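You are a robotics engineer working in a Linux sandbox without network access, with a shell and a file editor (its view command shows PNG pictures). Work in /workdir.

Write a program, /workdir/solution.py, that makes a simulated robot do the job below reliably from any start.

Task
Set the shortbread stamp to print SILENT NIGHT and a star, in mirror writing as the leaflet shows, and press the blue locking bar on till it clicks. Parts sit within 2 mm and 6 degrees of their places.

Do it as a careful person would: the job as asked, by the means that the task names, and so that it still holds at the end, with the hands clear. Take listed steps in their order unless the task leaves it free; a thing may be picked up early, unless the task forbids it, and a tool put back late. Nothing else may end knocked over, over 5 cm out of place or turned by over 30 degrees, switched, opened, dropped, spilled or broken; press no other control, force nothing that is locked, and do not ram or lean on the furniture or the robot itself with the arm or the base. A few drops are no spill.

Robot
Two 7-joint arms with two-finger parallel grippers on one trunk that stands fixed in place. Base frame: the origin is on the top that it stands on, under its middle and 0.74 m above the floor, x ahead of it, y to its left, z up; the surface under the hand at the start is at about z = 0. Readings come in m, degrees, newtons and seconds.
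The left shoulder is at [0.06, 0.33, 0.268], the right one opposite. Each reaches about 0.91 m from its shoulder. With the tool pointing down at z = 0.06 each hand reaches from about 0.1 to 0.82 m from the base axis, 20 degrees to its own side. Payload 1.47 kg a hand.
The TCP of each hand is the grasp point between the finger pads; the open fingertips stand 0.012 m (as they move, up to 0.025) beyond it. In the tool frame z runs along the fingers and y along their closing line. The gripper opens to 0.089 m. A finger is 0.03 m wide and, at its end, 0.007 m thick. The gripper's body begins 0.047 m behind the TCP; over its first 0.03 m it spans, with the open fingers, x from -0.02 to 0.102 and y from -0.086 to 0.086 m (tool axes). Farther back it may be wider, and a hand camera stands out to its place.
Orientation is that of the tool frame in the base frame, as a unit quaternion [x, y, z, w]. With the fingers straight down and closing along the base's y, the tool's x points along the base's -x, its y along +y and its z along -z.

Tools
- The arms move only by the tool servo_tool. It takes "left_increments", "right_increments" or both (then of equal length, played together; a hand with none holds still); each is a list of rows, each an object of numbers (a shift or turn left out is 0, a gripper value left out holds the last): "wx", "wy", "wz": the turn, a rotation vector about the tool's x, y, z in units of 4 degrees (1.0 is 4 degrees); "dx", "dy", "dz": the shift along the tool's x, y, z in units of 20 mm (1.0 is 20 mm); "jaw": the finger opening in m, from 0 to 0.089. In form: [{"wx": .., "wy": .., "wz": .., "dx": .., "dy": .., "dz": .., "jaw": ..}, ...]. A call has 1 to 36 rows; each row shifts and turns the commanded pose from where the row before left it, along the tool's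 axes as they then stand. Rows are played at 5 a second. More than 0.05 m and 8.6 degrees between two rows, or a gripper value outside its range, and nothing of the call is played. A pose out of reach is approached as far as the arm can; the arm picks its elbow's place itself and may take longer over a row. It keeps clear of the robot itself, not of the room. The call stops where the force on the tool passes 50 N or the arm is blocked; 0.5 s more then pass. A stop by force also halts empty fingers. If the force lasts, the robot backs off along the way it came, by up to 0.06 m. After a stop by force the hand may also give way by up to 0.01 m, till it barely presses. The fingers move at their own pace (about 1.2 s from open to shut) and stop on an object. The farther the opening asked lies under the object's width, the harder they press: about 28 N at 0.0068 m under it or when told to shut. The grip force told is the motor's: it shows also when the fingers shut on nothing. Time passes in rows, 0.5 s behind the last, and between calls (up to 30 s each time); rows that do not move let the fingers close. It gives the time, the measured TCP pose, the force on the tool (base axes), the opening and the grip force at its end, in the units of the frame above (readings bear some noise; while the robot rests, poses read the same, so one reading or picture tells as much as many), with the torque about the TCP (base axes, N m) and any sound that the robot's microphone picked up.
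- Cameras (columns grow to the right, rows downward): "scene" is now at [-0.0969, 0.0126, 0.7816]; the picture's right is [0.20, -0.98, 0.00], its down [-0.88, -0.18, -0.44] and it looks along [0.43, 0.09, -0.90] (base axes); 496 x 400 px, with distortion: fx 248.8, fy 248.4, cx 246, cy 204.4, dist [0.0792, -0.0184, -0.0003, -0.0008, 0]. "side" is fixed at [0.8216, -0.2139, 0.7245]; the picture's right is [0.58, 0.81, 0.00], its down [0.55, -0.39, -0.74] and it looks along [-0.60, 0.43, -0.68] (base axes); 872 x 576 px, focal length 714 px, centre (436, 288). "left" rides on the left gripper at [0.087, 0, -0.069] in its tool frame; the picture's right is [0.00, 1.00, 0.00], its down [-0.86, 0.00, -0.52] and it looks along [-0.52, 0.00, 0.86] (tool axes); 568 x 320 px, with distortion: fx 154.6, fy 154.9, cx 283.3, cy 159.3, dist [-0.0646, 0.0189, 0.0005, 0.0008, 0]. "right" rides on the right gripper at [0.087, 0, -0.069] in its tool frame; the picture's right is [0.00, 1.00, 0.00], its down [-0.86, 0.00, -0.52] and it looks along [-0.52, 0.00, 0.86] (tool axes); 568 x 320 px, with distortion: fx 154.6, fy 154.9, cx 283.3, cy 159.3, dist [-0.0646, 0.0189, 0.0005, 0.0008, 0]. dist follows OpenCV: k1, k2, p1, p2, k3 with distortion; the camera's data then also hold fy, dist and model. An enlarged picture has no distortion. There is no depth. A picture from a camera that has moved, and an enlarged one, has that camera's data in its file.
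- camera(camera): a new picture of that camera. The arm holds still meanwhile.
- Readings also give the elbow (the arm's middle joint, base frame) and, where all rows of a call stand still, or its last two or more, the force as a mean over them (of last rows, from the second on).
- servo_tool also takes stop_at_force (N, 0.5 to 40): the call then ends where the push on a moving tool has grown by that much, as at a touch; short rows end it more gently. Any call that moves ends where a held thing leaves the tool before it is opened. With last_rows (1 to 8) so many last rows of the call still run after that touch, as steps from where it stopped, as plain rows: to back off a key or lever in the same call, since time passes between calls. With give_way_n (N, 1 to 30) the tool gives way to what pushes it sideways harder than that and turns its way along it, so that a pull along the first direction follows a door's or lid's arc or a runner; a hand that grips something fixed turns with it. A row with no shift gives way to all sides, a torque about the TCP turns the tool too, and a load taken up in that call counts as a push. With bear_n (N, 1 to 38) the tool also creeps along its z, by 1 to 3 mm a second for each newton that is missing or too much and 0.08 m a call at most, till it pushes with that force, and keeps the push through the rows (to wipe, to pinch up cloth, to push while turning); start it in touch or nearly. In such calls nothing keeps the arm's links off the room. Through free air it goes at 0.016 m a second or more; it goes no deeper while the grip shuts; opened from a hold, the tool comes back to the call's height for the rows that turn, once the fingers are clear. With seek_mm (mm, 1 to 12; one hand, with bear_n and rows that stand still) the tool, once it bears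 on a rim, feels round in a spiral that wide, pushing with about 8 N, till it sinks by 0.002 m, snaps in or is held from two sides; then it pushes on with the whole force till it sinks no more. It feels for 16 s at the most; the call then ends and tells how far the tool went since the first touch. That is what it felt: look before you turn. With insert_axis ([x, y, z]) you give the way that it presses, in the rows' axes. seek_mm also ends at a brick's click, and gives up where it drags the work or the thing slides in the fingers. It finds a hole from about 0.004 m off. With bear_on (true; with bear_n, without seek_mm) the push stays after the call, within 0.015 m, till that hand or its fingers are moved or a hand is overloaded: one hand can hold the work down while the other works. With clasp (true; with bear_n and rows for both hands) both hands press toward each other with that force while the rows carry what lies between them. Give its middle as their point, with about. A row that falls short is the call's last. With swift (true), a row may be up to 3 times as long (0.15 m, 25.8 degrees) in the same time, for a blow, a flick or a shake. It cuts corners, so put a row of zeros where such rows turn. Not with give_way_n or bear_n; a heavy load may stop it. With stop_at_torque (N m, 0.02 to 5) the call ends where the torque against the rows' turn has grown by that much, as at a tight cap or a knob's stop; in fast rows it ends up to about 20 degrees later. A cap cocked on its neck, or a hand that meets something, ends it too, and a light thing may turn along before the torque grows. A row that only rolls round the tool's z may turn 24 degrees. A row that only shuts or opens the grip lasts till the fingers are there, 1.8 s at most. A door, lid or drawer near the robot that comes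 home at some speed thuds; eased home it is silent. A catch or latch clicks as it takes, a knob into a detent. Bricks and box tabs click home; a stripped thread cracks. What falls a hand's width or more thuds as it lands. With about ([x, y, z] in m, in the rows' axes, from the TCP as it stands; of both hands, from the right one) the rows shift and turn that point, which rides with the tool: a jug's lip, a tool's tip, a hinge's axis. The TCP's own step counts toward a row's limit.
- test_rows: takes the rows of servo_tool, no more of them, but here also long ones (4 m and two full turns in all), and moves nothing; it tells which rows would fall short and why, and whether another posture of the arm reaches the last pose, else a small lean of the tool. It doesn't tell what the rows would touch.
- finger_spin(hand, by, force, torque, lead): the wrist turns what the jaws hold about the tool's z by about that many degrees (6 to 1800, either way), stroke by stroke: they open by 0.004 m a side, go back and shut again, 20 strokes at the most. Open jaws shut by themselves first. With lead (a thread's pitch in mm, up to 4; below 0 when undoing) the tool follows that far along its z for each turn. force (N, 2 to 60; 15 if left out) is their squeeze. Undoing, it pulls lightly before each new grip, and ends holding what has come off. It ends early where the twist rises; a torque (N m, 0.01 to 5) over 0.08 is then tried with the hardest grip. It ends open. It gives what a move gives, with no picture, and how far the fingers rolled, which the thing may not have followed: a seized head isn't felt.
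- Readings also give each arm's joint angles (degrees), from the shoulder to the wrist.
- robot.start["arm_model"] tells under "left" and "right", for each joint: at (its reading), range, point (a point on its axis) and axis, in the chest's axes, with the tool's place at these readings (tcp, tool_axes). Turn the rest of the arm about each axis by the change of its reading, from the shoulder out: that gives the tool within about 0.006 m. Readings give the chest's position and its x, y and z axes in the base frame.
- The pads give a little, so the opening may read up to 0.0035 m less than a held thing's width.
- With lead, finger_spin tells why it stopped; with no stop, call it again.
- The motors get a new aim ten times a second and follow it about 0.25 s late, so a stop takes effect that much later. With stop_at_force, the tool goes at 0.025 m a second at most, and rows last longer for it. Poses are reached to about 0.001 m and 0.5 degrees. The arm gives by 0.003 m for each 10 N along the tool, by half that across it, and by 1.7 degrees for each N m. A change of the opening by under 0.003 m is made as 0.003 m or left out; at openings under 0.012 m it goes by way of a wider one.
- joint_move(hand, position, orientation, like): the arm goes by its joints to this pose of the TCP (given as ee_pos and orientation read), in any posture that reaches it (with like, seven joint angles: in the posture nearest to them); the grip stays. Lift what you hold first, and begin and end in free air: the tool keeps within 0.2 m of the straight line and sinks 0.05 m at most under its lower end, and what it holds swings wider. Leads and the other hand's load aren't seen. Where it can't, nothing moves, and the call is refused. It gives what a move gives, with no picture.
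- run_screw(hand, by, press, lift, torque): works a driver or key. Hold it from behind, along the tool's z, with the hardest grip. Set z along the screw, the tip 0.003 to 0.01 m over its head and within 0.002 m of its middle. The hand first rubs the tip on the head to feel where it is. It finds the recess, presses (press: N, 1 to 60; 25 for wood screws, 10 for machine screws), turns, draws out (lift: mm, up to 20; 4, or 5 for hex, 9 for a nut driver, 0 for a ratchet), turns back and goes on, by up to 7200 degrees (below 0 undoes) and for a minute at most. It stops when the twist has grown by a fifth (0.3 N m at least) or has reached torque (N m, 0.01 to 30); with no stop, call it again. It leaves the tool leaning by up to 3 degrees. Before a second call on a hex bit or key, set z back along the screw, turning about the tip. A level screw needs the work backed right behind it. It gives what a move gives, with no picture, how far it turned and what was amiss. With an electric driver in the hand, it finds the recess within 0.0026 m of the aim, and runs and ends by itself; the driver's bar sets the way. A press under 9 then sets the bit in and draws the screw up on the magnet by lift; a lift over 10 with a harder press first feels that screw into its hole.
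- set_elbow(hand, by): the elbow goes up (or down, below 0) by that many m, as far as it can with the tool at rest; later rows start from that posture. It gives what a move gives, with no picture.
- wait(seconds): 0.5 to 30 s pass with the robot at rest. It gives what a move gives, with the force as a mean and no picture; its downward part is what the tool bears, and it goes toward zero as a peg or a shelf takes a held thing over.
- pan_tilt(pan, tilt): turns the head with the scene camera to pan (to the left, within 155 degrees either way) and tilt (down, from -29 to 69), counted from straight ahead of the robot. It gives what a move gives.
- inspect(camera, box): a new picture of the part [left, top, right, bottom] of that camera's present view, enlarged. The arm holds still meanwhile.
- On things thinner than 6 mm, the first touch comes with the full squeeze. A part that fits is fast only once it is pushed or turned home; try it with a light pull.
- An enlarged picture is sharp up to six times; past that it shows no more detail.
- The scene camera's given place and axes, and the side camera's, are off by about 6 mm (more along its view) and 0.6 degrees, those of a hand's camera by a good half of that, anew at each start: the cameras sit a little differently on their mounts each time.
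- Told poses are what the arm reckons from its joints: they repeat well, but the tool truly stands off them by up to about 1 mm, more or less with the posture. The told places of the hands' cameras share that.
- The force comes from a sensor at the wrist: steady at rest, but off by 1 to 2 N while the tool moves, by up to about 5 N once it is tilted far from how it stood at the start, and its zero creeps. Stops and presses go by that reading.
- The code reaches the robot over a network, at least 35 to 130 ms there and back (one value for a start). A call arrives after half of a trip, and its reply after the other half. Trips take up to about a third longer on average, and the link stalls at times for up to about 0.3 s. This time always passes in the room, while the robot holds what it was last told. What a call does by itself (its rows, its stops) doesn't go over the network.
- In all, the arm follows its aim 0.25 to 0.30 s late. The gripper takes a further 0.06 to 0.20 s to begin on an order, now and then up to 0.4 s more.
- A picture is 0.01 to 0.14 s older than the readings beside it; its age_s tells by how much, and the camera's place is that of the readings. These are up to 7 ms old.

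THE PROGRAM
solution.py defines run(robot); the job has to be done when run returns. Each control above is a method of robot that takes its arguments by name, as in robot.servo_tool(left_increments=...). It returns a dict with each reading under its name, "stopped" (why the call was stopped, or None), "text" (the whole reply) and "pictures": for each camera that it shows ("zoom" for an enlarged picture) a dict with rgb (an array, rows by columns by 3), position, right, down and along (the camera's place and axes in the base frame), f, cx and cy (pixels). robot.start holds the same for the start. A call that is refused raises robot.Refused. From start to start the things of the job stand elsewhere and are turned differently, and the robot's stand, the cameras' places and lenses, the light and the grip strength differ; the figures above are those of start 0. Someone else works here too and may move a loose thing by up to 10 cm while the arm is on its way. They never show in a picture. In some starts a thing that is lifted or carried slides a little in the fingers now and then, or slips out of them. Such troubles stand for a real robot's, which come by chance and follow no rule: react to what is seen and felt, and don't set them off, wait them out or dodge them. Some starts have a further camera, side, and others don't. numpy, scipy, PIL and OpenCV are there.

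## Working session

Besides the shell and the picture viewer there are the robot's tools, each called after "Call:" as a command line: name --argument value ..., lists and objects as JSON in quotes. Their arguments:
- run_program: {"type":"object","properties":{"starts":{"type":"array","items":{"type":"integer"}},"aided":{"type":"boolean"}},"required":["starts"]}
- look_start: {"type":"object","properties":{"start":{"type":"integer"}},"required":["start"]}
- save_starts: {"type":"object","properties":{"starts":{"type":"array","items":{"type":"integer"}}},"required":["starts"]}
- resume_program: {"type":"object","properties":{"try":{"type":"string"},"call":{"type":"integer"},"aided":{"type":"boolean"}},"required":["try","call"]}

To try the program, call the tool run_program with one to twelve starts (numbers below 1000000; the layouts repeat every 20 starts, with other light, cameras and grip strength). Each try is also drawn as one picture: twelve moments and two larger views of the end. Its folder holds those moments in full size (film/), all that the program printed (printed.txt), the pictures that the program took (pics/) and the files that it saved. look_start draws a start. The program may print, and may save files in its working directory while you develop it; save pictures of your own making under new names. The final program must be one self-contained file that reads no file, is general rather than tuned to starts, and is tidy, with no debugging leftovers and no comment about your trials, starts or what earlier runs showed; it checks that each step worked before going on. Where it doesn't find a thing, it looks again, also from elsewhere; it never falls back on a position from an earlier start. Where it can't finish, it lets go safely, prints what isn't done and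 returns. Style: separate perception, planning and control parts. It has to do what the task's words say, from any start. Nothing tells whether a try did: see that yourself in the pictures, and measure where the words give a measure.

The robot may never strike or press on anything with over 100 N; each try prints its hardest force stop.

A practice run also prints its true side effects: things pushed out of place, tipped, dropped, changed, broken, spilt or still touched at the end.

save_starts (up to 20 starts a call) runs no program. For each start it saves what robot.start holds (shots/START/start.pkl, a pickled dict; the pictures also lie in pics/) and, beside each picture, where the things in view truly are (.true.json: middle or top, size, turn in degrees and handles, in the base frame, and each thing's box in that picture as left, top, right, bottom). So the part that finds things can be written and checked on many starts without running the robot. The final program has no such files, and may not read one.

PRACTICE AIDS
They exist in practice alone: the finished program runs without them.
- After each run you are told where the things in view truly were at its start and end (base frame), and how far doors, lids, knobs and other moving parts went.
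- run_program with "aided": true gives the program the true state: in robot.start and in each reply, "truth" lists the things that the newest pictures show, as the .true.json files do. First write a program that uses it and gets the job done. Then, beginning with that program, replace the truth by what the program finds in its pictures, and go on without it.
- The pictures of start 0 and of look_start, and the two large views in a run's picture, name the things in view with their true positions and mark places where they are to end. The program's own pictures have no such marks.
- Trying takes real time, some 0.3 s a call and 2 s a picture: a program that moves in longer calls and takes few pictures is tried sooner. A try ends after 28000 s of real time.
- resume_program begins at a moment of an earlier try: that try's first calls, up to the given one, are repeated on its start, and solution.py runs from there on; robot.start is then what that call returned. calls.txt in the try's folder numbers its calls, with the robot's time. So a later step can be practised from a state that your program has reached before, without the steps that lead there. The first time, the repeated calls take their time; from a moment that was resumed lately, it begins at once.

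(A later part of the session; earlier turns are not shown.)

Call:
run_program --starts '[105,110,120,121,122,123,124,125,126,127,128,129]'

```text
start 105: the program ran to its end; ended at 602 s after 405 calls; force stops 0; side effects: none; picture: runs/023_start105/film.png
truly, at the start (base frame, m): stamp plate middle [0.266, 0.006, 0.024], turned -90.0 degrees; letter s tile middle [0.343, -0.285, 0.021], turned 105.0 degrees; letter i tile middle [0.34, 0.271, 0.021], turned -26.0 degrees; letter l tile middle [0.15, 0.183, 0.015], turned 65.0 degrees; letter e tile middle [0.411, 0.17, 0.021], turned -47.0 degrees; letter n tile middle [0.337, -0.227, 0.021], turned 54.0 degrees; letter t tile middle [0.417, 0.107, 0.021], turned 50.0 degrees; letter n tile middle [0.372, -0.339, 0.021], turned 87.0 degrees; letter i tile middle [0.276, 0.31, 0.021], turned 111.0 degrees; letter g tile middle [0.348, -0.176, 0.021], turned -67.0 degrees; letter h tile middle [0.156, 0.223, 0.017], turned 45.0 degrees; letter t tile middle [0.384, 0.247, 0.021], turned -161.0 degrees; star tile middle [0.198, -0.298, 0.021], turned 37.0 degrees; locking bar middle [0.413, -0.063, 0.023], turned -81.0 degrees; letter j tile middle [0.335, -0.134, 0.021], turned -175.0 degrees; letter y tile middle [0.273, -0.25, 0.021], turned -10.0 degrees
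truly, at the end (base frame, m): stamp plate middle [0.267, 0.007, 0.024], turned -90.0 degrees; letter s tile middle [0.302, -0.063, 0.031], turned 90.0 degrees; letter i tile middle [0.303, -0.034, 0.031], turned -90.0 degrees; letter l tile middle [0.303, -0.006, 0.031], turned -90.0 degrees; letter e tile middle [0.302, 0.022, 0.031], turned -90.0 degrees; letter n tile middle [0.302, 0.05, 0.031], turned 90.0 degrees; letter t tile middle [0.23, 0.049, 0.031], turned -90.0 degrees; letter n tile middle [0.23, -0.062, 0.031], turned 90.0 degrees; letter i tile middle [0.23, -0.034, 0.031], turned 90.0 degrees; letter g tile middle [0.231, -0.007, 0.031], turned -90.0 degrees; letter h tile middle [0.23, 0.022, 0.031], turned 90.0 degrees; letter t tile middle [0.303, 0.077, 0.031], turned -90.0 degrees; star tile middle [0.23, 0.077, 0.031], turned 90.0 degrees; locking bar middle [0.267, 0.007, 0.033], turned -90.0 degrees; letter y tile middle [0.273, -0.25, 0.021], turned -10.0 degrees
Trouble: the left arm did not get through: stopped (left hand): the held thing left the tool; the commanded pose is now the measured one.
The stamp is set and its bar has clicked home.
wall 1068 cpu 55

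start 110: the program ran to its end; ended at 569 s after 383 calls; force stops 0; side effects: none; picture: runs/023_start110/film.png
truly, at the start (base frame, m): stamp plate middle [0.265, 0.0, 0.024], turned -90.0 degrees; letter s tile middle [0.339, -0.346, 0.021], turned 134.0 degrees; letter i tile middle [0.166, 0.249, 0.021], turned 39.0 degrees; letter l tile middle [0.174, 0.194, 0.021], turned -177.0 degrees; letter e tile middle [0.382, 0.184, 0.021], turned 47.0 degrees; letter n tile middle [0.276, -0.212, 0.021], turned -9.0 degrees; letter t tile middle [0.318, 0.14, 0.021], turned -89.0 degrees; letter n tile middle [0.201, -0.264, 0.021], turned -98.0 degrees; letter i tile middle [0.211, 0.264, 0.021], turned 41.0 degrees; letter g tile middle [0.434, -0.217, 0.021], turned 93.0 degrees; letter h tile middle [0.217, 0.217, 0.021], turned 88.0 degrees; letter t tile middle [0.253, 0.311, 0.021], turned 122.0 degrees; star tile middle [0.139, -0.186, 0.01], turned 176.0 degrees; locking bar middle [0.4, 0.0, 0.025], turned -90.0 degrees; letter j tile middle [0.334, -0.14, 0.021], turned -175.0 degrees; letter o tile middle [0.272, -0.14, 0.021], turned -172.0 degrees
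truly, at the end (base frame, m): stamp plate middle [0.265, -0.001, 0.024], turned -90.0 degrees; letter s tile middle [0.301, -0.071, 0.031], turned -90.0 degrees; letter i tile middle [0.301, -0.043, 0.031], turned -90.0 degrees; letter l tile middle [0.301, -0.015, 0.031], turned -90.0 degrees; letter e tile middle [0.301, 0.013, 0.031], turned -90.0 degrees; letter n tile middle [0.301, 0.041, 0.031], turned 90.0 degrees; letter t tile middle [0.302, 0.069, 0.031], turned -90.0 degrees; letter n tile middle [0.229, -0.071, 0.031], turned -90.0 degrees; letter i tile middle [0.229, -0.043, 0.031], turned -90.0 degrees; letter g tile middle [0.229, -0.015, 0.031], turned -90.0 degrees; letter h tile middle [0.229, 0.013, 0.031], turned 90.0 degrees; letter t tile middle [0.229, 0.041, 0.031], turned -90.0 degrees; star tile middle [0.229, 0.069, 0.031], turned -90.0 degrees; locking bar middle [0.265, -0.001, 0.033], turned -90.0 degrees; letter y tile middle [0.272, -0.256, 0.021], turned -10.0 degrees
The stamp is set and its bar has clicked home.
wall 1012 cpu 54

start 120: the program ran to its end; ended at 655 s after 396 calls; force stops 0; side effects: none; picture: runs/023_start120/film.png
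truly, at the start (base frame, m): stamp plate middle [0.232, 0.161, 0.024], turned 29.0 degrees; letter s tile middle [0.155, -0.12, 0.017], turned 133.0 degrees; letter i tile middle [0.404, 0.394, 0.021], turned -97.0 degrees; letter l tile middle [0.288, 0.468, 0.021], turned -179.0 degrees; letter e tile middle [0.358, 0.314, 0.021], turned -42.0 degrees; letter n tile middle [0.226, -0.024, 0.021], turned 26.0 degrees; letter t tile middle [0.406, 0.268, 0.021], turned -159.0 degrees; letter n tile middle [0.304, -0.223, 0.01], turned 99.0 degrees; letter i tile middle [0.17, 0.422, 0.021], turned 64.0 degrees; letter g tile middle [0.415, -0.06, 0.021], turned 81.0 degrees; letter h tile middle [0.271, 0.324, 0.021], turned -120.0 degrees; letter t tile middle [0.352, 0.425, 0.021], turned -86.0 degrees; star tile middle [0.203, -0.168, 0.021], turned -25.0 degrees; locking bar middle [0.4, 0.15, 0.025], turned -90.0 degrees; shortbread stamp leaflet middle [0.564, 0.129, 0.133], turned -91.0 degrees; letter j tile middle [0.334, 0.01, 0.021], turned -175.0 degrees
truly, at the end (base frame, m): stamp plate middle [0.235, 0.162, 0.024], turned 29.0 degrees; letter s tile middle [0.279, 0.228, 0.031], turned -151.0 degrees; letter i tile middle [0.255, 0.214, 0.031], turned -151.0 degrees; letter l tile middle [0.23, 0.2, 0.031], turned 28.0 degrees; letter e tile middle [0.205, 0.187, 0.031], turned 29.0 degrees; letter n tile middle [0.181, 0.174, 0.031], turned 29.0 degrees; letter t tile middle [0.156, 0.16, 0.031], turned 29.0 degrees; letter n tile middle [0.314, 0.164, 0.031], turned 28.0 degrees; letter i tile middle [0.289, 0.151, 0.031], turned 29.0 degrees; letter g tile middle [0.265, 0.138, 0.031], turned 29.0 degrees; letter h tile middle [0.24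, 0.124, 0.031], turned -151.0 degrees; letter t tile middle [0.216, 0.111, 0.031], turned 29.0 degrees; star tile middle [0.191, 0.097, 0.031], turned 29.0 degrees; locking bar middle [0.235, 0.162, 0.033], turned -151.0 degrees
The stamp is set and its bar has clicked home.
wall 1136 cpu 55

start 121: the program ran to its end; ended at 498 s after 321 calls; force stops 0; side effects: none; picture: runs/023_start121/film.png
truly, at the start (base frame, m): stamp plate middle [0.237, -0.055, 0.024], turned -133.0 degrees; letter s tile middle [0.376, -0.385, 0.021], turned 21.0 degrees; letter i tile middle [0.343, 0.2, 0.021], turned 125.0 degrees; letter l tile middle [0.293, 0.252, 0.021], turned 36.0 degrees; letter e tile middle [0.413, 0.159, 0.021], turned -136.0 degrees; letter n tile middle [0.19, -0.251, 0.021], turned 72.0 degrees; letter t tile middle [0.348, 0.097, 0.021], turned -18.0 degrees; letter n tile middle [0.237, -0.373, 0.021], turned -162.0 degrees; letter i tile middle [0.274, 0.2, 0.021], turned -171.0 degrees; letter g tile middle [0.388, -0.224, 0.021], turned -10.0 degrees; letter h tile middle [0.217, 0.158, 0.021], turned -116.0 degrees; letter t tile middle [0.248, 0.11, 0.021], turned 144.0 degrees; star tile middle [0.386, -0.326, 0.021], turned 10.0 degrees; locking bar middle [0.396, -0.059, 0.025], turned -91.0 degrees; letter j tile middle [0.327, -0.198, 0.021], turned -177.0 degrees; shortbread stamp leaflet middle [0.562, -0.094, 0.133], turned -90.0 degrees
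truly, at the end (base frame, m): stamp plate middle [0.237, -0.054, 0.024], turned -133.0 degrees; letter s tile middle [0.216, -0.13, 0.031], turned 47.0 degrees; letter i tile middle [0.235, -0.11, 0.031], turned 48.0 degrees; letter l tile middle [0.253, -0.089, 0.031], turned -133.0 degrees; letter e tile middle [0.273, -0.068, 0.031], turned -133.0 degrees; letter n tile middle [0.292, -0.048, 0.031], turned 47.0 degrees; letter t tile middle [0.239, 0.001, 0.031], turned -133.0 degrees; letter n tile middle [0.163, -0.081, 0.031], turned 47.0 degrees; letter i tile middle [0.182, -0.06, 0.031], turned -132.0 degrees; letter g tile middle [0.2, -0.04, 0.031], turned -133.0 degrees; letter h tile middle [0.22, -0.02, 0.031], turned -133.0 degrees; letter t tile middle [0.311, -0.028, 0.031], turned -133.0 degrees; star tile middle [0.258, 0.021, 0.031], turned 47.0 degrees; locking bar middle [0.237, -0.054, 0.033], turned 47.0 degrees; letter y tile middle [0.263, -0.312, 0.021], turned -12.0 degrees; letter o tile middle [0.265, -0.196, 0.021], turned -173.0 degrees
Trouble: a tile is not where it was.
The stamp is set and its bar has clicked home.
wall 908 cpu 50

start 122: the program ran to its end; ended at 447 s after 307 calls; force stops 0; side effects: none; picture: runs/023_start122/film.png
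truly, at the start (base frame, m): stamp plate middle [0.265, 0.05, 0.024], turned -90.0 degrees; letter s tile middle [0.132, -0.17, 0.011], turned 79.0 degrees; letter i tile middle [0.34, 0.361, 0.021], turned 170.0 degrees; letter l tile middle [0.248, 0.18, 0.021], turned 67.0 degrees; letter e tile middle [0.401, 0.262, 0.021], turned -11.0 degrees; letter n tile middle [0.257, -0.161, 0.021], turned 31.0 degrees; letter t tile middle [0.383, -0.068, 0.021], turned 21.0 degrees; letter n tile middle [0.271, -0.269, 0.021], turned 137.0 degrees; letter i tile middle [0.224, 0.312, 0.021], turned -111.0 degrees; letter g tile middle [0.303, -0.164, 0.021], turned -96.0 degrees; letter h tile middle [0.316, 0.292, 0.021], turned -79.0 degrees; letter t tile middle [0.171, -0.037, 0.021], turned 122.0 degrees; star tile middle [0.392, -0.205, 0.021], turned 55.0 degrees; locking bar middle [0.411, 0.13, 0.022], turned 76.0 degrees; letter y tile middle [0.272, -0.206, 0.021], turned -10.0 degrees; shortbread stamp leaflet middle [0.578, 0.054, 0.133], turned -89.0 degrees
truly, at the end (base frame, m): stamp plate middle [0.265, 0.05, 0.024], turned -90.0 degrees; letter s tile middle [0.301, -0.019, 0.031], turned 90.0 degrees; letter i tile middle [0.301, 0.009, 0.031], turned 90.0 degrees; letter l tile middle [0.301, 0.037, 0.031], turned -90.0 degrees; letter e tile middle [0.301, 0.065, 0.031], turned -90.0 degrees; letter n tile middle [0.301, 0.092, 0.031], turned 90.0 degrees; letter t tile middle [0.301, 0.12, 0.031], turned -90.0 degrees; letter n tile middle [0.229, -0.019, 0.031], turned 90.0 degrees; letter i tile middle [0.23, 0.009, 0.031], turned -90.0 degrees; letter g tile middle [0.229, 0.036, 0.031], turned -90.0 degrees; letter h tile middle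 [0.229, 0.064, 0.031], turned -90.0 degrees; letter t tile middle [0.229, 0.092, 0.031], turned -90.0 degrees; star tile middle [0.229, 0.12, 0.031], turned 90.0 degrees; locking bar middle [0.265, 0.05, 0.033], turned 90.0 degrees; letter y tile middle [0.272, -0.206, 0.021], turned -10.0 degrees
The stamp is set and its bar has clicked home.
wall 801 cpu 34

start 123: the program ran to its end; ended at 492 s after 317 calls; force stops 0; side effects: none; picture: runs/023_start123/film.png
truly, at the start (base frame, m): stamp plate middle [0.244, 0.012, 0.024], turned 4.0 degrees; letter s tile middle [0.148, -0.118, 0.015], turned -87.0 degrees; letter i tile middle [0.176, 0.302, 0.021], turned -164.0 degrees; letter l tile middle [0.262, 0.191, 0.021], turned 62.0 degrees; letter e tile middle [0.415, 0.241, 0.021], turned -126.0 degrees; letter n tile middle [0.424, -0.229, 0.021], turned -79.0 degrees; letter t tile middle [0.406, 0.165, 0.021], turned 98.0 degrees; letter n tile middle [0.374, -0.19, 0.021], turned 175.0 degrees; letter i tile middle [0.317, 0.296, 0.021], turned -34.0 degrees; letter g tile middle [0.43, -0.086, 0.021], turned -12.0 degrees; letter h tile middle [0.336, 0.376, 0.021], turned 105.0 degrees; letter t tile middle [0.275, 0.388, 0.021], turned -108.0 degrees; star tile middle [0.227, -0.125, 0.021], turned 171.0 degrees; locking bar middle [0.4, 0.051, 0.025], turned -91.0 degrees; shortbread stamp leaflet middle [0.578, -0.026, 0.133], turned -89.0 degrees; letter j tile middle [0.33, -0.088, 0.021], turned -177.0 degrees
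truly, at the end (base frame, m): stamp plate middle [0.244, 0.011, 0.024], turned 4.0 degrees; letter s tile middle [0.312, 0.052, 0.031], turned 4.0 degrees; letter i tile middle [0.288, -0.022, 0.031], turned -176.0 degrees; letter l tile middle [0.256, 0.048, 0.031], turned 4.0 degrees; letter e tile middle [0.228, 0.046, 0.031], turned 4.0 degrees; letter n tile middle [0.2, 0.044, 0.031], turned 4.0 degrees; letter t tile middle [0.172, 0.042, 0.031], turned 3.0 degrees; letter n tile middle [0.316, -0.02, 0.031], turned -176.0 degrees; letter i tile middle [0.284, 0.05, 0.031], turned 3.0 degrees; letter g tile middle [0.261, -0.023, 0.031], turned 4.0 degrees; letter h tile middle [0.233, -0.025, 0.031], turned 4.0 degrees; letter t tile middle [0.205, -0.027, 0.031], turned 4.0 degrees; star tile middle [0.177, -0.029, 0.031], turned -176.0 degrees; locking bar middle [0.244, 0.011, 0.033], turned -176.0 degrees; letter y tile middle [0.266, -0.202, 0.021], turned -12.0 degrees
The stamp is set and its bar has clicked home.
wall 870 cpu 35

start 124: the program ran to its end; ended at 503 s after 337 calls; force stops 0; side effects: none; picture: runs/023_start124/film.png
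truly, at the start (base frame, m): stamp plate middle [0.223, 0.073, 0.024], turned -173.0 degrees; letter s tile middle [0.349, -0.247, 0.021], turned 171.0 degrees; letter i tile middle [0.282, 0.354, 0.021], turned 13.0 degrees; letter l tile middle [0.219, 0.177, 0.021], turned 11.0 degrees; letter e tile middle [0.391, 0.173, 0.021], turned 62.0 degrees; letter n tile middle [0.296, -0.277, 0.021], turned -113.0 degrees; letter t tile middle [0.384, 0.119, 0.021], turned -176.0 degrees; letter n tile middle [0.37, -0.199, 0.021], turned 86.0 degrees; letter i tile middle [0.387, 0.279, 0.021], turned -137.0 degrees; letter g tile middle [0.315, -0.046, 0.021], turned 141.0 degrees; letter h tile middle [0.241, 0.416, 0.015], turned -13.0 degrees; letter t tile middle [0.277, 0.294, 0.021], turned -28.0 degrees; star tile middle [0.13, -0.135, 0.01], turned -17.0 degrees; locking bar middle [0.407, -0.057, 0.021], turned 103.0 degrees; letter j tile middle [0.334, -0.09, 0.021], turned -175.0 degrees; letter o tile middle [0.272, -0.09, 0.021], turned -172.0 degrees
truly, at the end (base frame, m): stamp plate middle [0.223, 0.073, 0.024], turned -173.0 degrees; letter s tile middle [0.158, 0.028, 0.031], turned -173.0 degrees; letter i tile middle [0.177, 0.103, 0.031], turned 7.0 degrees; letter l tile middle [0.214, 0.036, 0.031], turned -173.0 degrees; letter e tile middle [0.242, 0.039, 0.031], turned -173.0 degrees; letter n tile middle [0.269, 0.043, 0.031], turned 7.0 degrees; letter t tile middle [0.298, 0.046, 0.031], turned -173.0 degrees; letter n tile middle [0.149, 0.1, 0.031], turned -172.0 degrees; letter i tile middle [0.186, 0.032, 0.031], turned -173.0 degrees; letter g tile middle [0.205, 0.107, 0.031], turned -173.0 degrees; letter h tile middle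 [0.233, 0.11, 0.031], turned 7.0 degrees; letter t tile middle [0.261, 0.114, 0.031], turned -173.0 degrees; star tile middle [0.288, 0.117, 0.031], turned -173.0 degrees; locking bar middle [0.223, 0.073, 0.033], turned 7.0 degrees; letter y tile middle [0.272, -0.206, 0.021], turned -10.0 degrees
The stamp is set and its bar has clicked home.
wall 910 cpu 47

start 125: the program ran to its end; ended at 527 s after 338 calls; force stops 0; side effects: none; picture: runs/023_start125/film.png
truly, at the start (base frame, m): stamp plate middle [0.266, 0.006, 0.024], turned -90.0 degrees; letter s tile middle [0.343, -0.285, 0.021], turned 105.0 degrees; letter i tile middle [0.34, 0.271, 0.021], turned -26.0 degrees; letter l tile middle [0.15, 0.183, 0.015], turned 65.0 degrees; letter e tile middle [0.411, 0.17, 0.021], turned -47.0 degrees; letter n tile middle [0.337, -0.227, 0.021], turned 54.0 degrees; letter t tile middle [0.417, 0.107, 0.021], turned 50.0 degrees; letter n tile middle [0.372, -0.339, 0.021], turned 87.0 degrees; letter i tile middle [0.276, 0.31, 0.021], turned 111.0 degrees; letter g tile middle [0.348, -0.176, 0.021], turned -67.0 degrees; letter h tile middle [0.156, 0.223, 0.017], turned 45.0 degrees; letter t tile middle [0.384, 0.247, 0.021], turned -161.0 degrees; star tile middle [0.198, -0.298, 0.021], turned 37.0 degrees; locking bar middle [0.413, -0.063, 0.023], turned -81.0 degrees; letter j tile middle [0.335, -0.134, 0.021], turned -175.0 degrees; letter y tile middle [0.273, -0.25, 0.021], turned -10.0 degrees
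truly, at the end (base frame, m): stamp plate middle [0.267, 0.006, 0.024], turned -90.0 degrees; letter s tile middle [0.302, -0.064, 0.031], turned 90.0 degrees; letter i tile middle [0.302, -0.036, 0.031], turned -90.0 degrees; letter l tile middle [0.303, -0.009, 0.031], turned -90.0 degrees; letter e tile middle [0.303, 0.019, 0.031], turned -90.0 degrees; letter n tile middle [0.303, 0.048, 0.031], turned 90.0 degrees; letter t tile middle [0.231, 0.048, 0.031], turned -90.0 degrees; letter n tile middle [0.23, -0.065, 0.031], turned 90.0 degrees; letter i tile middle [0.231, -0.037, 0.031], turned 89.0 degrees; letter g tile middle [0.231, -0.008, 0.031], turned -90.0 degrees; letter h tile middle [0.231, 0.02, 0.031], turned -90.0 degrees; letter t tile middle [0.303, 0.075, 0.031], turned -90.0 degrees; star tile middle [0.23, 0.075, 0.031], turned 90.0 degrees; locking bar middle [0.267, 0.006, 0.033], turned -90.0 degrees; letter y tile middle [0.273, -0.25, 0.021], turned -10.0 degrees
The stamp is set and its bar has clicked home.
wall 947 cpu 46

start 126: the program ran to its end; ended at 660 s after 429 calls; force stops 0; side effects: none; picture: runs/023_start126/film.png
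truly, at the start (base frame, m): stamp plate middle [0.248, -0.044, 0.024], turned -92.0 degrees; letter s tile middle [0.309, -0.344, 0.021], turned 112.0 degrees; letter i tile middle [0.236, 0.269, 0.021], turned 85.0 degrees; letter l tile middle [0.145, 0.215, 0.015], turned -2.0 degrees; letter e tile middle [0.387, 0.167, 0.021], turned 1.0 degrees; letter n tile middle [0.312, -0.426, 0.01], turned -123.0 degrees; letter t tile middle [0.33, 0.119, 0.021], turned 88.0 degrees; letter n tile middle [0.188, -0.371, 0.021], turned -138.0 degrees; letter i tile middle [0.234, 0.139, 0.021], turned 37.0 degrees; letter g tile middle [0.293, -0.254, 0.021], turned -60.0 degrees; letter h tile middle [0.32, 0.221, 0.021], turned -26.0 degrees; letter t tile middle [0.159, 0.12, 0.021], turned 75.0 degrees; star tile middle [0.194, -0.324, 0.021], turned -17.0 degrees; locking bar middle [0.383, -0.049, 0.025], turned -92.0 degrees; shortbread stamp leaflet middle [0.566, -0.055, 0.133], turned -92.0 degrees; green work board middle [0.288, -0.045, 0.009], turned -92.0 degrees
truly, at the end (base frame, m): stamp plate middle [0.248, -0.042, 0.024], turned -92.0 degrees; letter s tile middle [0.282, -0.113, 0.031], turned 88.0 degrees; letter i tile middle [0.211, -0.082, 0.031], turned 88.0 degrees; letter l tile middle [0.284, -0.057, 0.031], turned -92.0 degrees; letter e tile middle [0.285, -0.029, 0.031], turned -92.0 degrees; letter n tile middle [0.21, -0.11, 0.031], turned 88.0 degrees; letter t tile middle [0.214, 0.002, 0.031], turned -92.0 degrees; letter n tile middle [0.286, -0.001, 0.031], turned -92.0 degrees; letter i tile middle [0.283, -0.085, 0.031], turned 88.0 degrees; letter g tile middle [0.212, -0.054, 0.031], turned -92.0 degrees; letter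 h tile middle [0.213, -0.026, 0.031], turned -92.0 degrees; letter t tile middle [0.287, 0.027, 0.031], turned -92.0 degrees; star tile middle [0.215, 0.03, 0.031], turned 88.0 degrees; locking bar middle [0.248, -0.042, 0.033], turned -92.0 degrees; letter y tile middle [0.247, -0.3, 0.021], turned -12.0 degrees; letter j tile middle [0.313, -0.186, 0.021], turned -177.0 degrees
Trouble: a tile is not where it was.
Trouble: no way was found to set N.
The stamp is set and its bar has clicked home.
wall 1165 cpu 81

start 127: the program ran to its end; ended at 525 s after 362 calls; force stops 0; side effects: none; picture: runs/023_start127/film.png
truly, at the start (base frame, m): stamp plate middle [0.249, -0.052, 0.024], turned -90.0 degrees; letter s tile middle [0.43, -0.304, 0.021], turned 46.0 degrees; letter i tile middle [0.385, 0.202, 0.021], turned 12.0 degrees; letter l tile middle [0.169, 0.203, 0.021], turned 44.0 degrees; letter e tile middle [0.438, 0.049, 0.021], turned 64.0 degrees; letter n tile middle [0.177, -0.245, 0.021], turned 35.0 degrees; letter t tile middle [0.363, 0.016, 0.021], turned -113.0 degrees; letter n tile middle [0.272, -0.359, 0.021], turned -84.0 degrees; letter i tile middle [0.234, 0.143, 0.021], turned 48.0 degrees; letter g tile middle [0.284, -0.252, 0.021], turned 142.0 degrees; letter h tile middle [0.138, 0.129, 0.011], turned -80.0 degrees; letter t tile middle [0.242, 0.087, 0.021], turned 114.0 degrees; star tile middle [0.135, -0.156, 0.011], turned 63.0 degrees; locking bar middle [0.409, -0.116, 0.023], turned -81.0 degrees; letter j tile middle [0.335, -0.194, 0.021], turned -175.0 degrees; letter y tile middle [0.273, -0.31, 0.021], turned -10.0 degrees
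truly, at the end (base frame, m): stamp plate middle [0.25, -0.052, 0.024], turned -90.0 degrees; letter s tile middle [0.286, -0.122, 0.031], turned 91.0 degrees; letter i tile middle [0.286, -0.094, 0.031], turned -90.0 degrees; letter l tile middle [0.286, -0.065, 0.031], turned -90.0 degrees; letter e tile middle [0.285, -0.037, 0.031], turned -90.0 degrees; letter n tile middle [0.286, -0.01, 0.031], turned 91.0 degrees; letter t tile middle [0.286, 0.018, 0.031], turned -90.0 degrees; letter n tile middle [0.214, -0.122, 0.031], turned -89.0 degrees; letter i tile middle [0.214, -0.094, 0.031], turned -89.0 degrees; letter g tile middle [0.214, -0.066, 0.031], turned -89.0 degrees; letter h tile middle [0.213, -0.038, 0.031], turned -90.0 degrees; letter t tile middle [0.214, -0.01, 0.031], turned -89.0 degrees; star tile middle [0.213, 0.018, 0.031], turned 90.0 degrees; locking bar middle [0.25, -0.052, 0.033], turned -90.0 degrees; letter y tile middle [0.273, -0.31, 0.021], turned -10.0 degrees; letter o tile middle [0.273, -0.194, 0.021], turned -172.0 degrees
The stamp is set and its bar has clicked home.
wall 934 cpu 42

start 128: the program ran to its end; ended at 479 s after 330 calls; force stops 0; side effects: none; picture: runs/023_start128/film.png
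truly, at the start (base frame, m): stamp plate middle [0.265, 0.1, 0.024], turned -90.0 degrees; letter s tile middle [0.213, -0.196, 0.021], turned -179.0 degrees; letter i tile middle [0.183, 0.246, 0.021], turned 9.0 degrees; letter l tile middle [0.262, 0.354, 0.021], turned 133.0 degrees; letter e tile middle [0.417, 0.242, 0.021], turned 125.0 degrees; letter n tile middle [0.167, -0.015, 0.021], turned -155.0 degrees; letter t tile middle [0.412, 0.293, 0.021], turned -106.0 degrees; letter n tile middle [0.169, -0.097, 0.021], turned 111.0 degrees; letter i tile middle [0.318, 0.429, 0.021], turned 153.0 degrees; letter g tile middle [0.295, -0.099, 0.021], turned 40.0 degrees; letter h tile middle [0.175, 0.368, 0.021], turned 25.0 degrees; letter t tile middle [0.24, 0.449, 0.021], turned -18.0 degrees; star tile middle [0.32, -0.148, 0.021], turned -14.0 degrees; locking bar middle [0.4, 0.1, 0.025], turned -90.0 degrees; letter j tile middle [0.334, -0.04, 0.021], turned -175.0 degrees; letter o tile middle [0.272, -0.04, 0.021], turned -172.0 degrees
truly, at the end (base frame, m): stamp plate middle [0.265, 0.099, 0.024], turned -90.0 degrees; letter s tile middle [0.301, 0.029, 0.031], turned -90.0 degrees; letter i tile middle [0.229, 0.057, 0.031], turned -90.0 degrees; letter l tile middle [0.301, 0.085, 0.031], turned -90.0 degrees; letter e tile middle [0.301, 0.113, 0.031], turned -90.0 degrees; letter n tile middle [0.301, 0.141, 0.031], turned -90.0 degrees; letter t tile middle [0.301, 0.169, 0.031], turned -90.0 degrees; letter n tile middle [0.229, 0.029, 0.031], turned 90.0 degrees; letter i tile middle [0.301, 0.057, 0.031], turned 90.0 degrees; letter g tile middle [0.229, 0.085, 0.031], turned -90.0 degrees; letter h tile middle [0.229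, 0.113, 0.031], turned -90.0 degrees; letter t tile middle [0.229, 0.141, 0.031], turned -90.0 degrees; star tile middle [0.229, 0.169, 0.031], turned 90.0 degrees; locking bar middle [0.265, 0.099, 0.033], turned -90.0 degrees; letter y tile middle [0.272, -0.156, 0.021], turned -10.0 degrees
The stamp is set and its bar has clicked home.
wall 848 cpu 40

start 129: the program ran to its end; ended at 695 s after 443 calls; force stops 0; side effects: none; picture: runs/023_start129/film.png
truly, at the start (base frame, m): stamp plate middle [0.222, -0.072, 0.024], turned -159.0 degrees; letter s tile middle [0.279, -0.39, 0.021], turned 134.0 degrees; letter i tile middle [0.255, 0.088, 0.021], turned 49.0 degrees; letter l tile middle [0.149, 0.188, 0.015], turned 83.0 degrees; letter e tile middle [0.395, 0.113, 0.021], turned 88.0 degrees; letter n tile middle [0.197, -0.336, 0.021], turned 168.0 degrees; letter t tile middle [0.365, 0.06, 0.021], turned -21.0 degrees; letter n tile middle [0.443, -0.271, 0.021], turned -51.0 degrees; letter i tile middle [0.139, 0.135, 0.011], turned -104.0 degrees; letter g tile middle [0.294, -0.253, 0.021], turned -18.0 degrees; letter h tile middle [0.278, 0.241, 0.021], turned -126.0 degrees; letter t tile middle [0.332, 0.237, 0.021], turned 94.0 degrees; star tile middle [0.194, -0.428, 0.011], turned 170.0 degrees; locking bar middle [0.4, -0.05, 0.025], turned -90.0 degrees; shortbread stamp leaflet middle [0.57, -0.05, 0.133], turned -90.0 degrees; letter y tile middle [0.272, -0.306, 0.021], turned -10.0 degrees
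truly, at the end (base frame, m): stamp plate middle [0.222, -0.072, 0.024], turned -160.0 degrees; letter s tile middle [0.167, -0.13, 0.031], turned -160.0 degrees; letter i tile middle [0.195, -0.12, 0.031], turned 20.0 degrees; letter l tile middle [0.22, -0.112, 0.031], turned -160.0 degrees; letter e tile middle [0.247, -0.102, 0.031], turned -161.0 degrees; letter n tile middle [0.143, -0.062, 0.031], turned -160.0 degrees; letter t tile middle [0.249, -0.024, 0.031], turned -160.0 degrees; letter n tile middle [0.273, -0.093, 0.031], turned 20.0 degrees; letter i tile middle [0.17, -0.053, 0.031], turned -161.0 degrees; letter g tile middle [0.197, -0.043, 0.031], turned -160.0 degrees; letter h tile middle [0.223, -0.034, 0.031], turned -160.0 degrees; letter t tile middle [0.3, -0.083, 0.031], turned -160.0 degrees; star tile middle [0.275, -0.015, 0.031], turned -160.0 degrees; locking bar middle [0.222, -0.072, 0.033], turned 20.0 degrees; letter y tile middle [0.272, -0.306, 0.021], turned -10.0 degrees; letter o tile middle [0.272, -0.19, 0.021], turned -172.0 degrees
Trouble: a tile is not where it was.
The stamp is set and its bar has clicked home.
wall 1217 cpu 82
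```

```bash
cd /workdir; ls; wc -l src/*; cat build.py; ls runs 2>/dev/null | tail -5
```

```text
__pycache__
build.py
cache.py
calls.py
collect.py
data
dev.py
exp1.py
exp2.py
exp3.py
exp4.py
exp5.py
exp6.py
exp7.py
final_v3.py
fmt2.py
lib0.py
mont.py
pics
rec.py
runs
shots
show.py
solution.py
solve7.py
src
src_old
src_v1
src_v2
src_v3
start0
state.py
sub.py
t.py
t2.py
t_110.py
t_cover.py
t_dims.py
t_esc.py
t_glyph.py
t_held.py
t_held2.py
t_kin.py
t_onplate.py
t_park.py
t_plate.py
t_plate2.py
t_seated.py
t_spots.py
t_study.py
t_syn.py
t_tile.py
t_tint.py
t_track.py
trace.py
troubles.py
unused.py
   171 src/a_geometry.py
   120 src/b_robot.py
   260 src/c_parts.py
   206 src/d_perception.py
   458 src/e_finding.py
   358 src/f_planning.py
   263 src/g_control.py
   115 src/h_looking.py
   176 src/i_handling.py
   105 src/j_job.py
  2232 total
import sys,glob
mods=sorted(glob.glob('/workdir/src/[a-z]_*.py'))
src=''.join(open(m).read() for m in mods)
for extra in sys.argv[1:]: src+='\n\n'+open(extra).read()
open('/workdir/solution.py','w').write(src)
compile(src,'solution.py','exec'); print(len(src.splitlines()),'lines')
023_start125
023_start126
023_start127
023_start128
023_start129
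```

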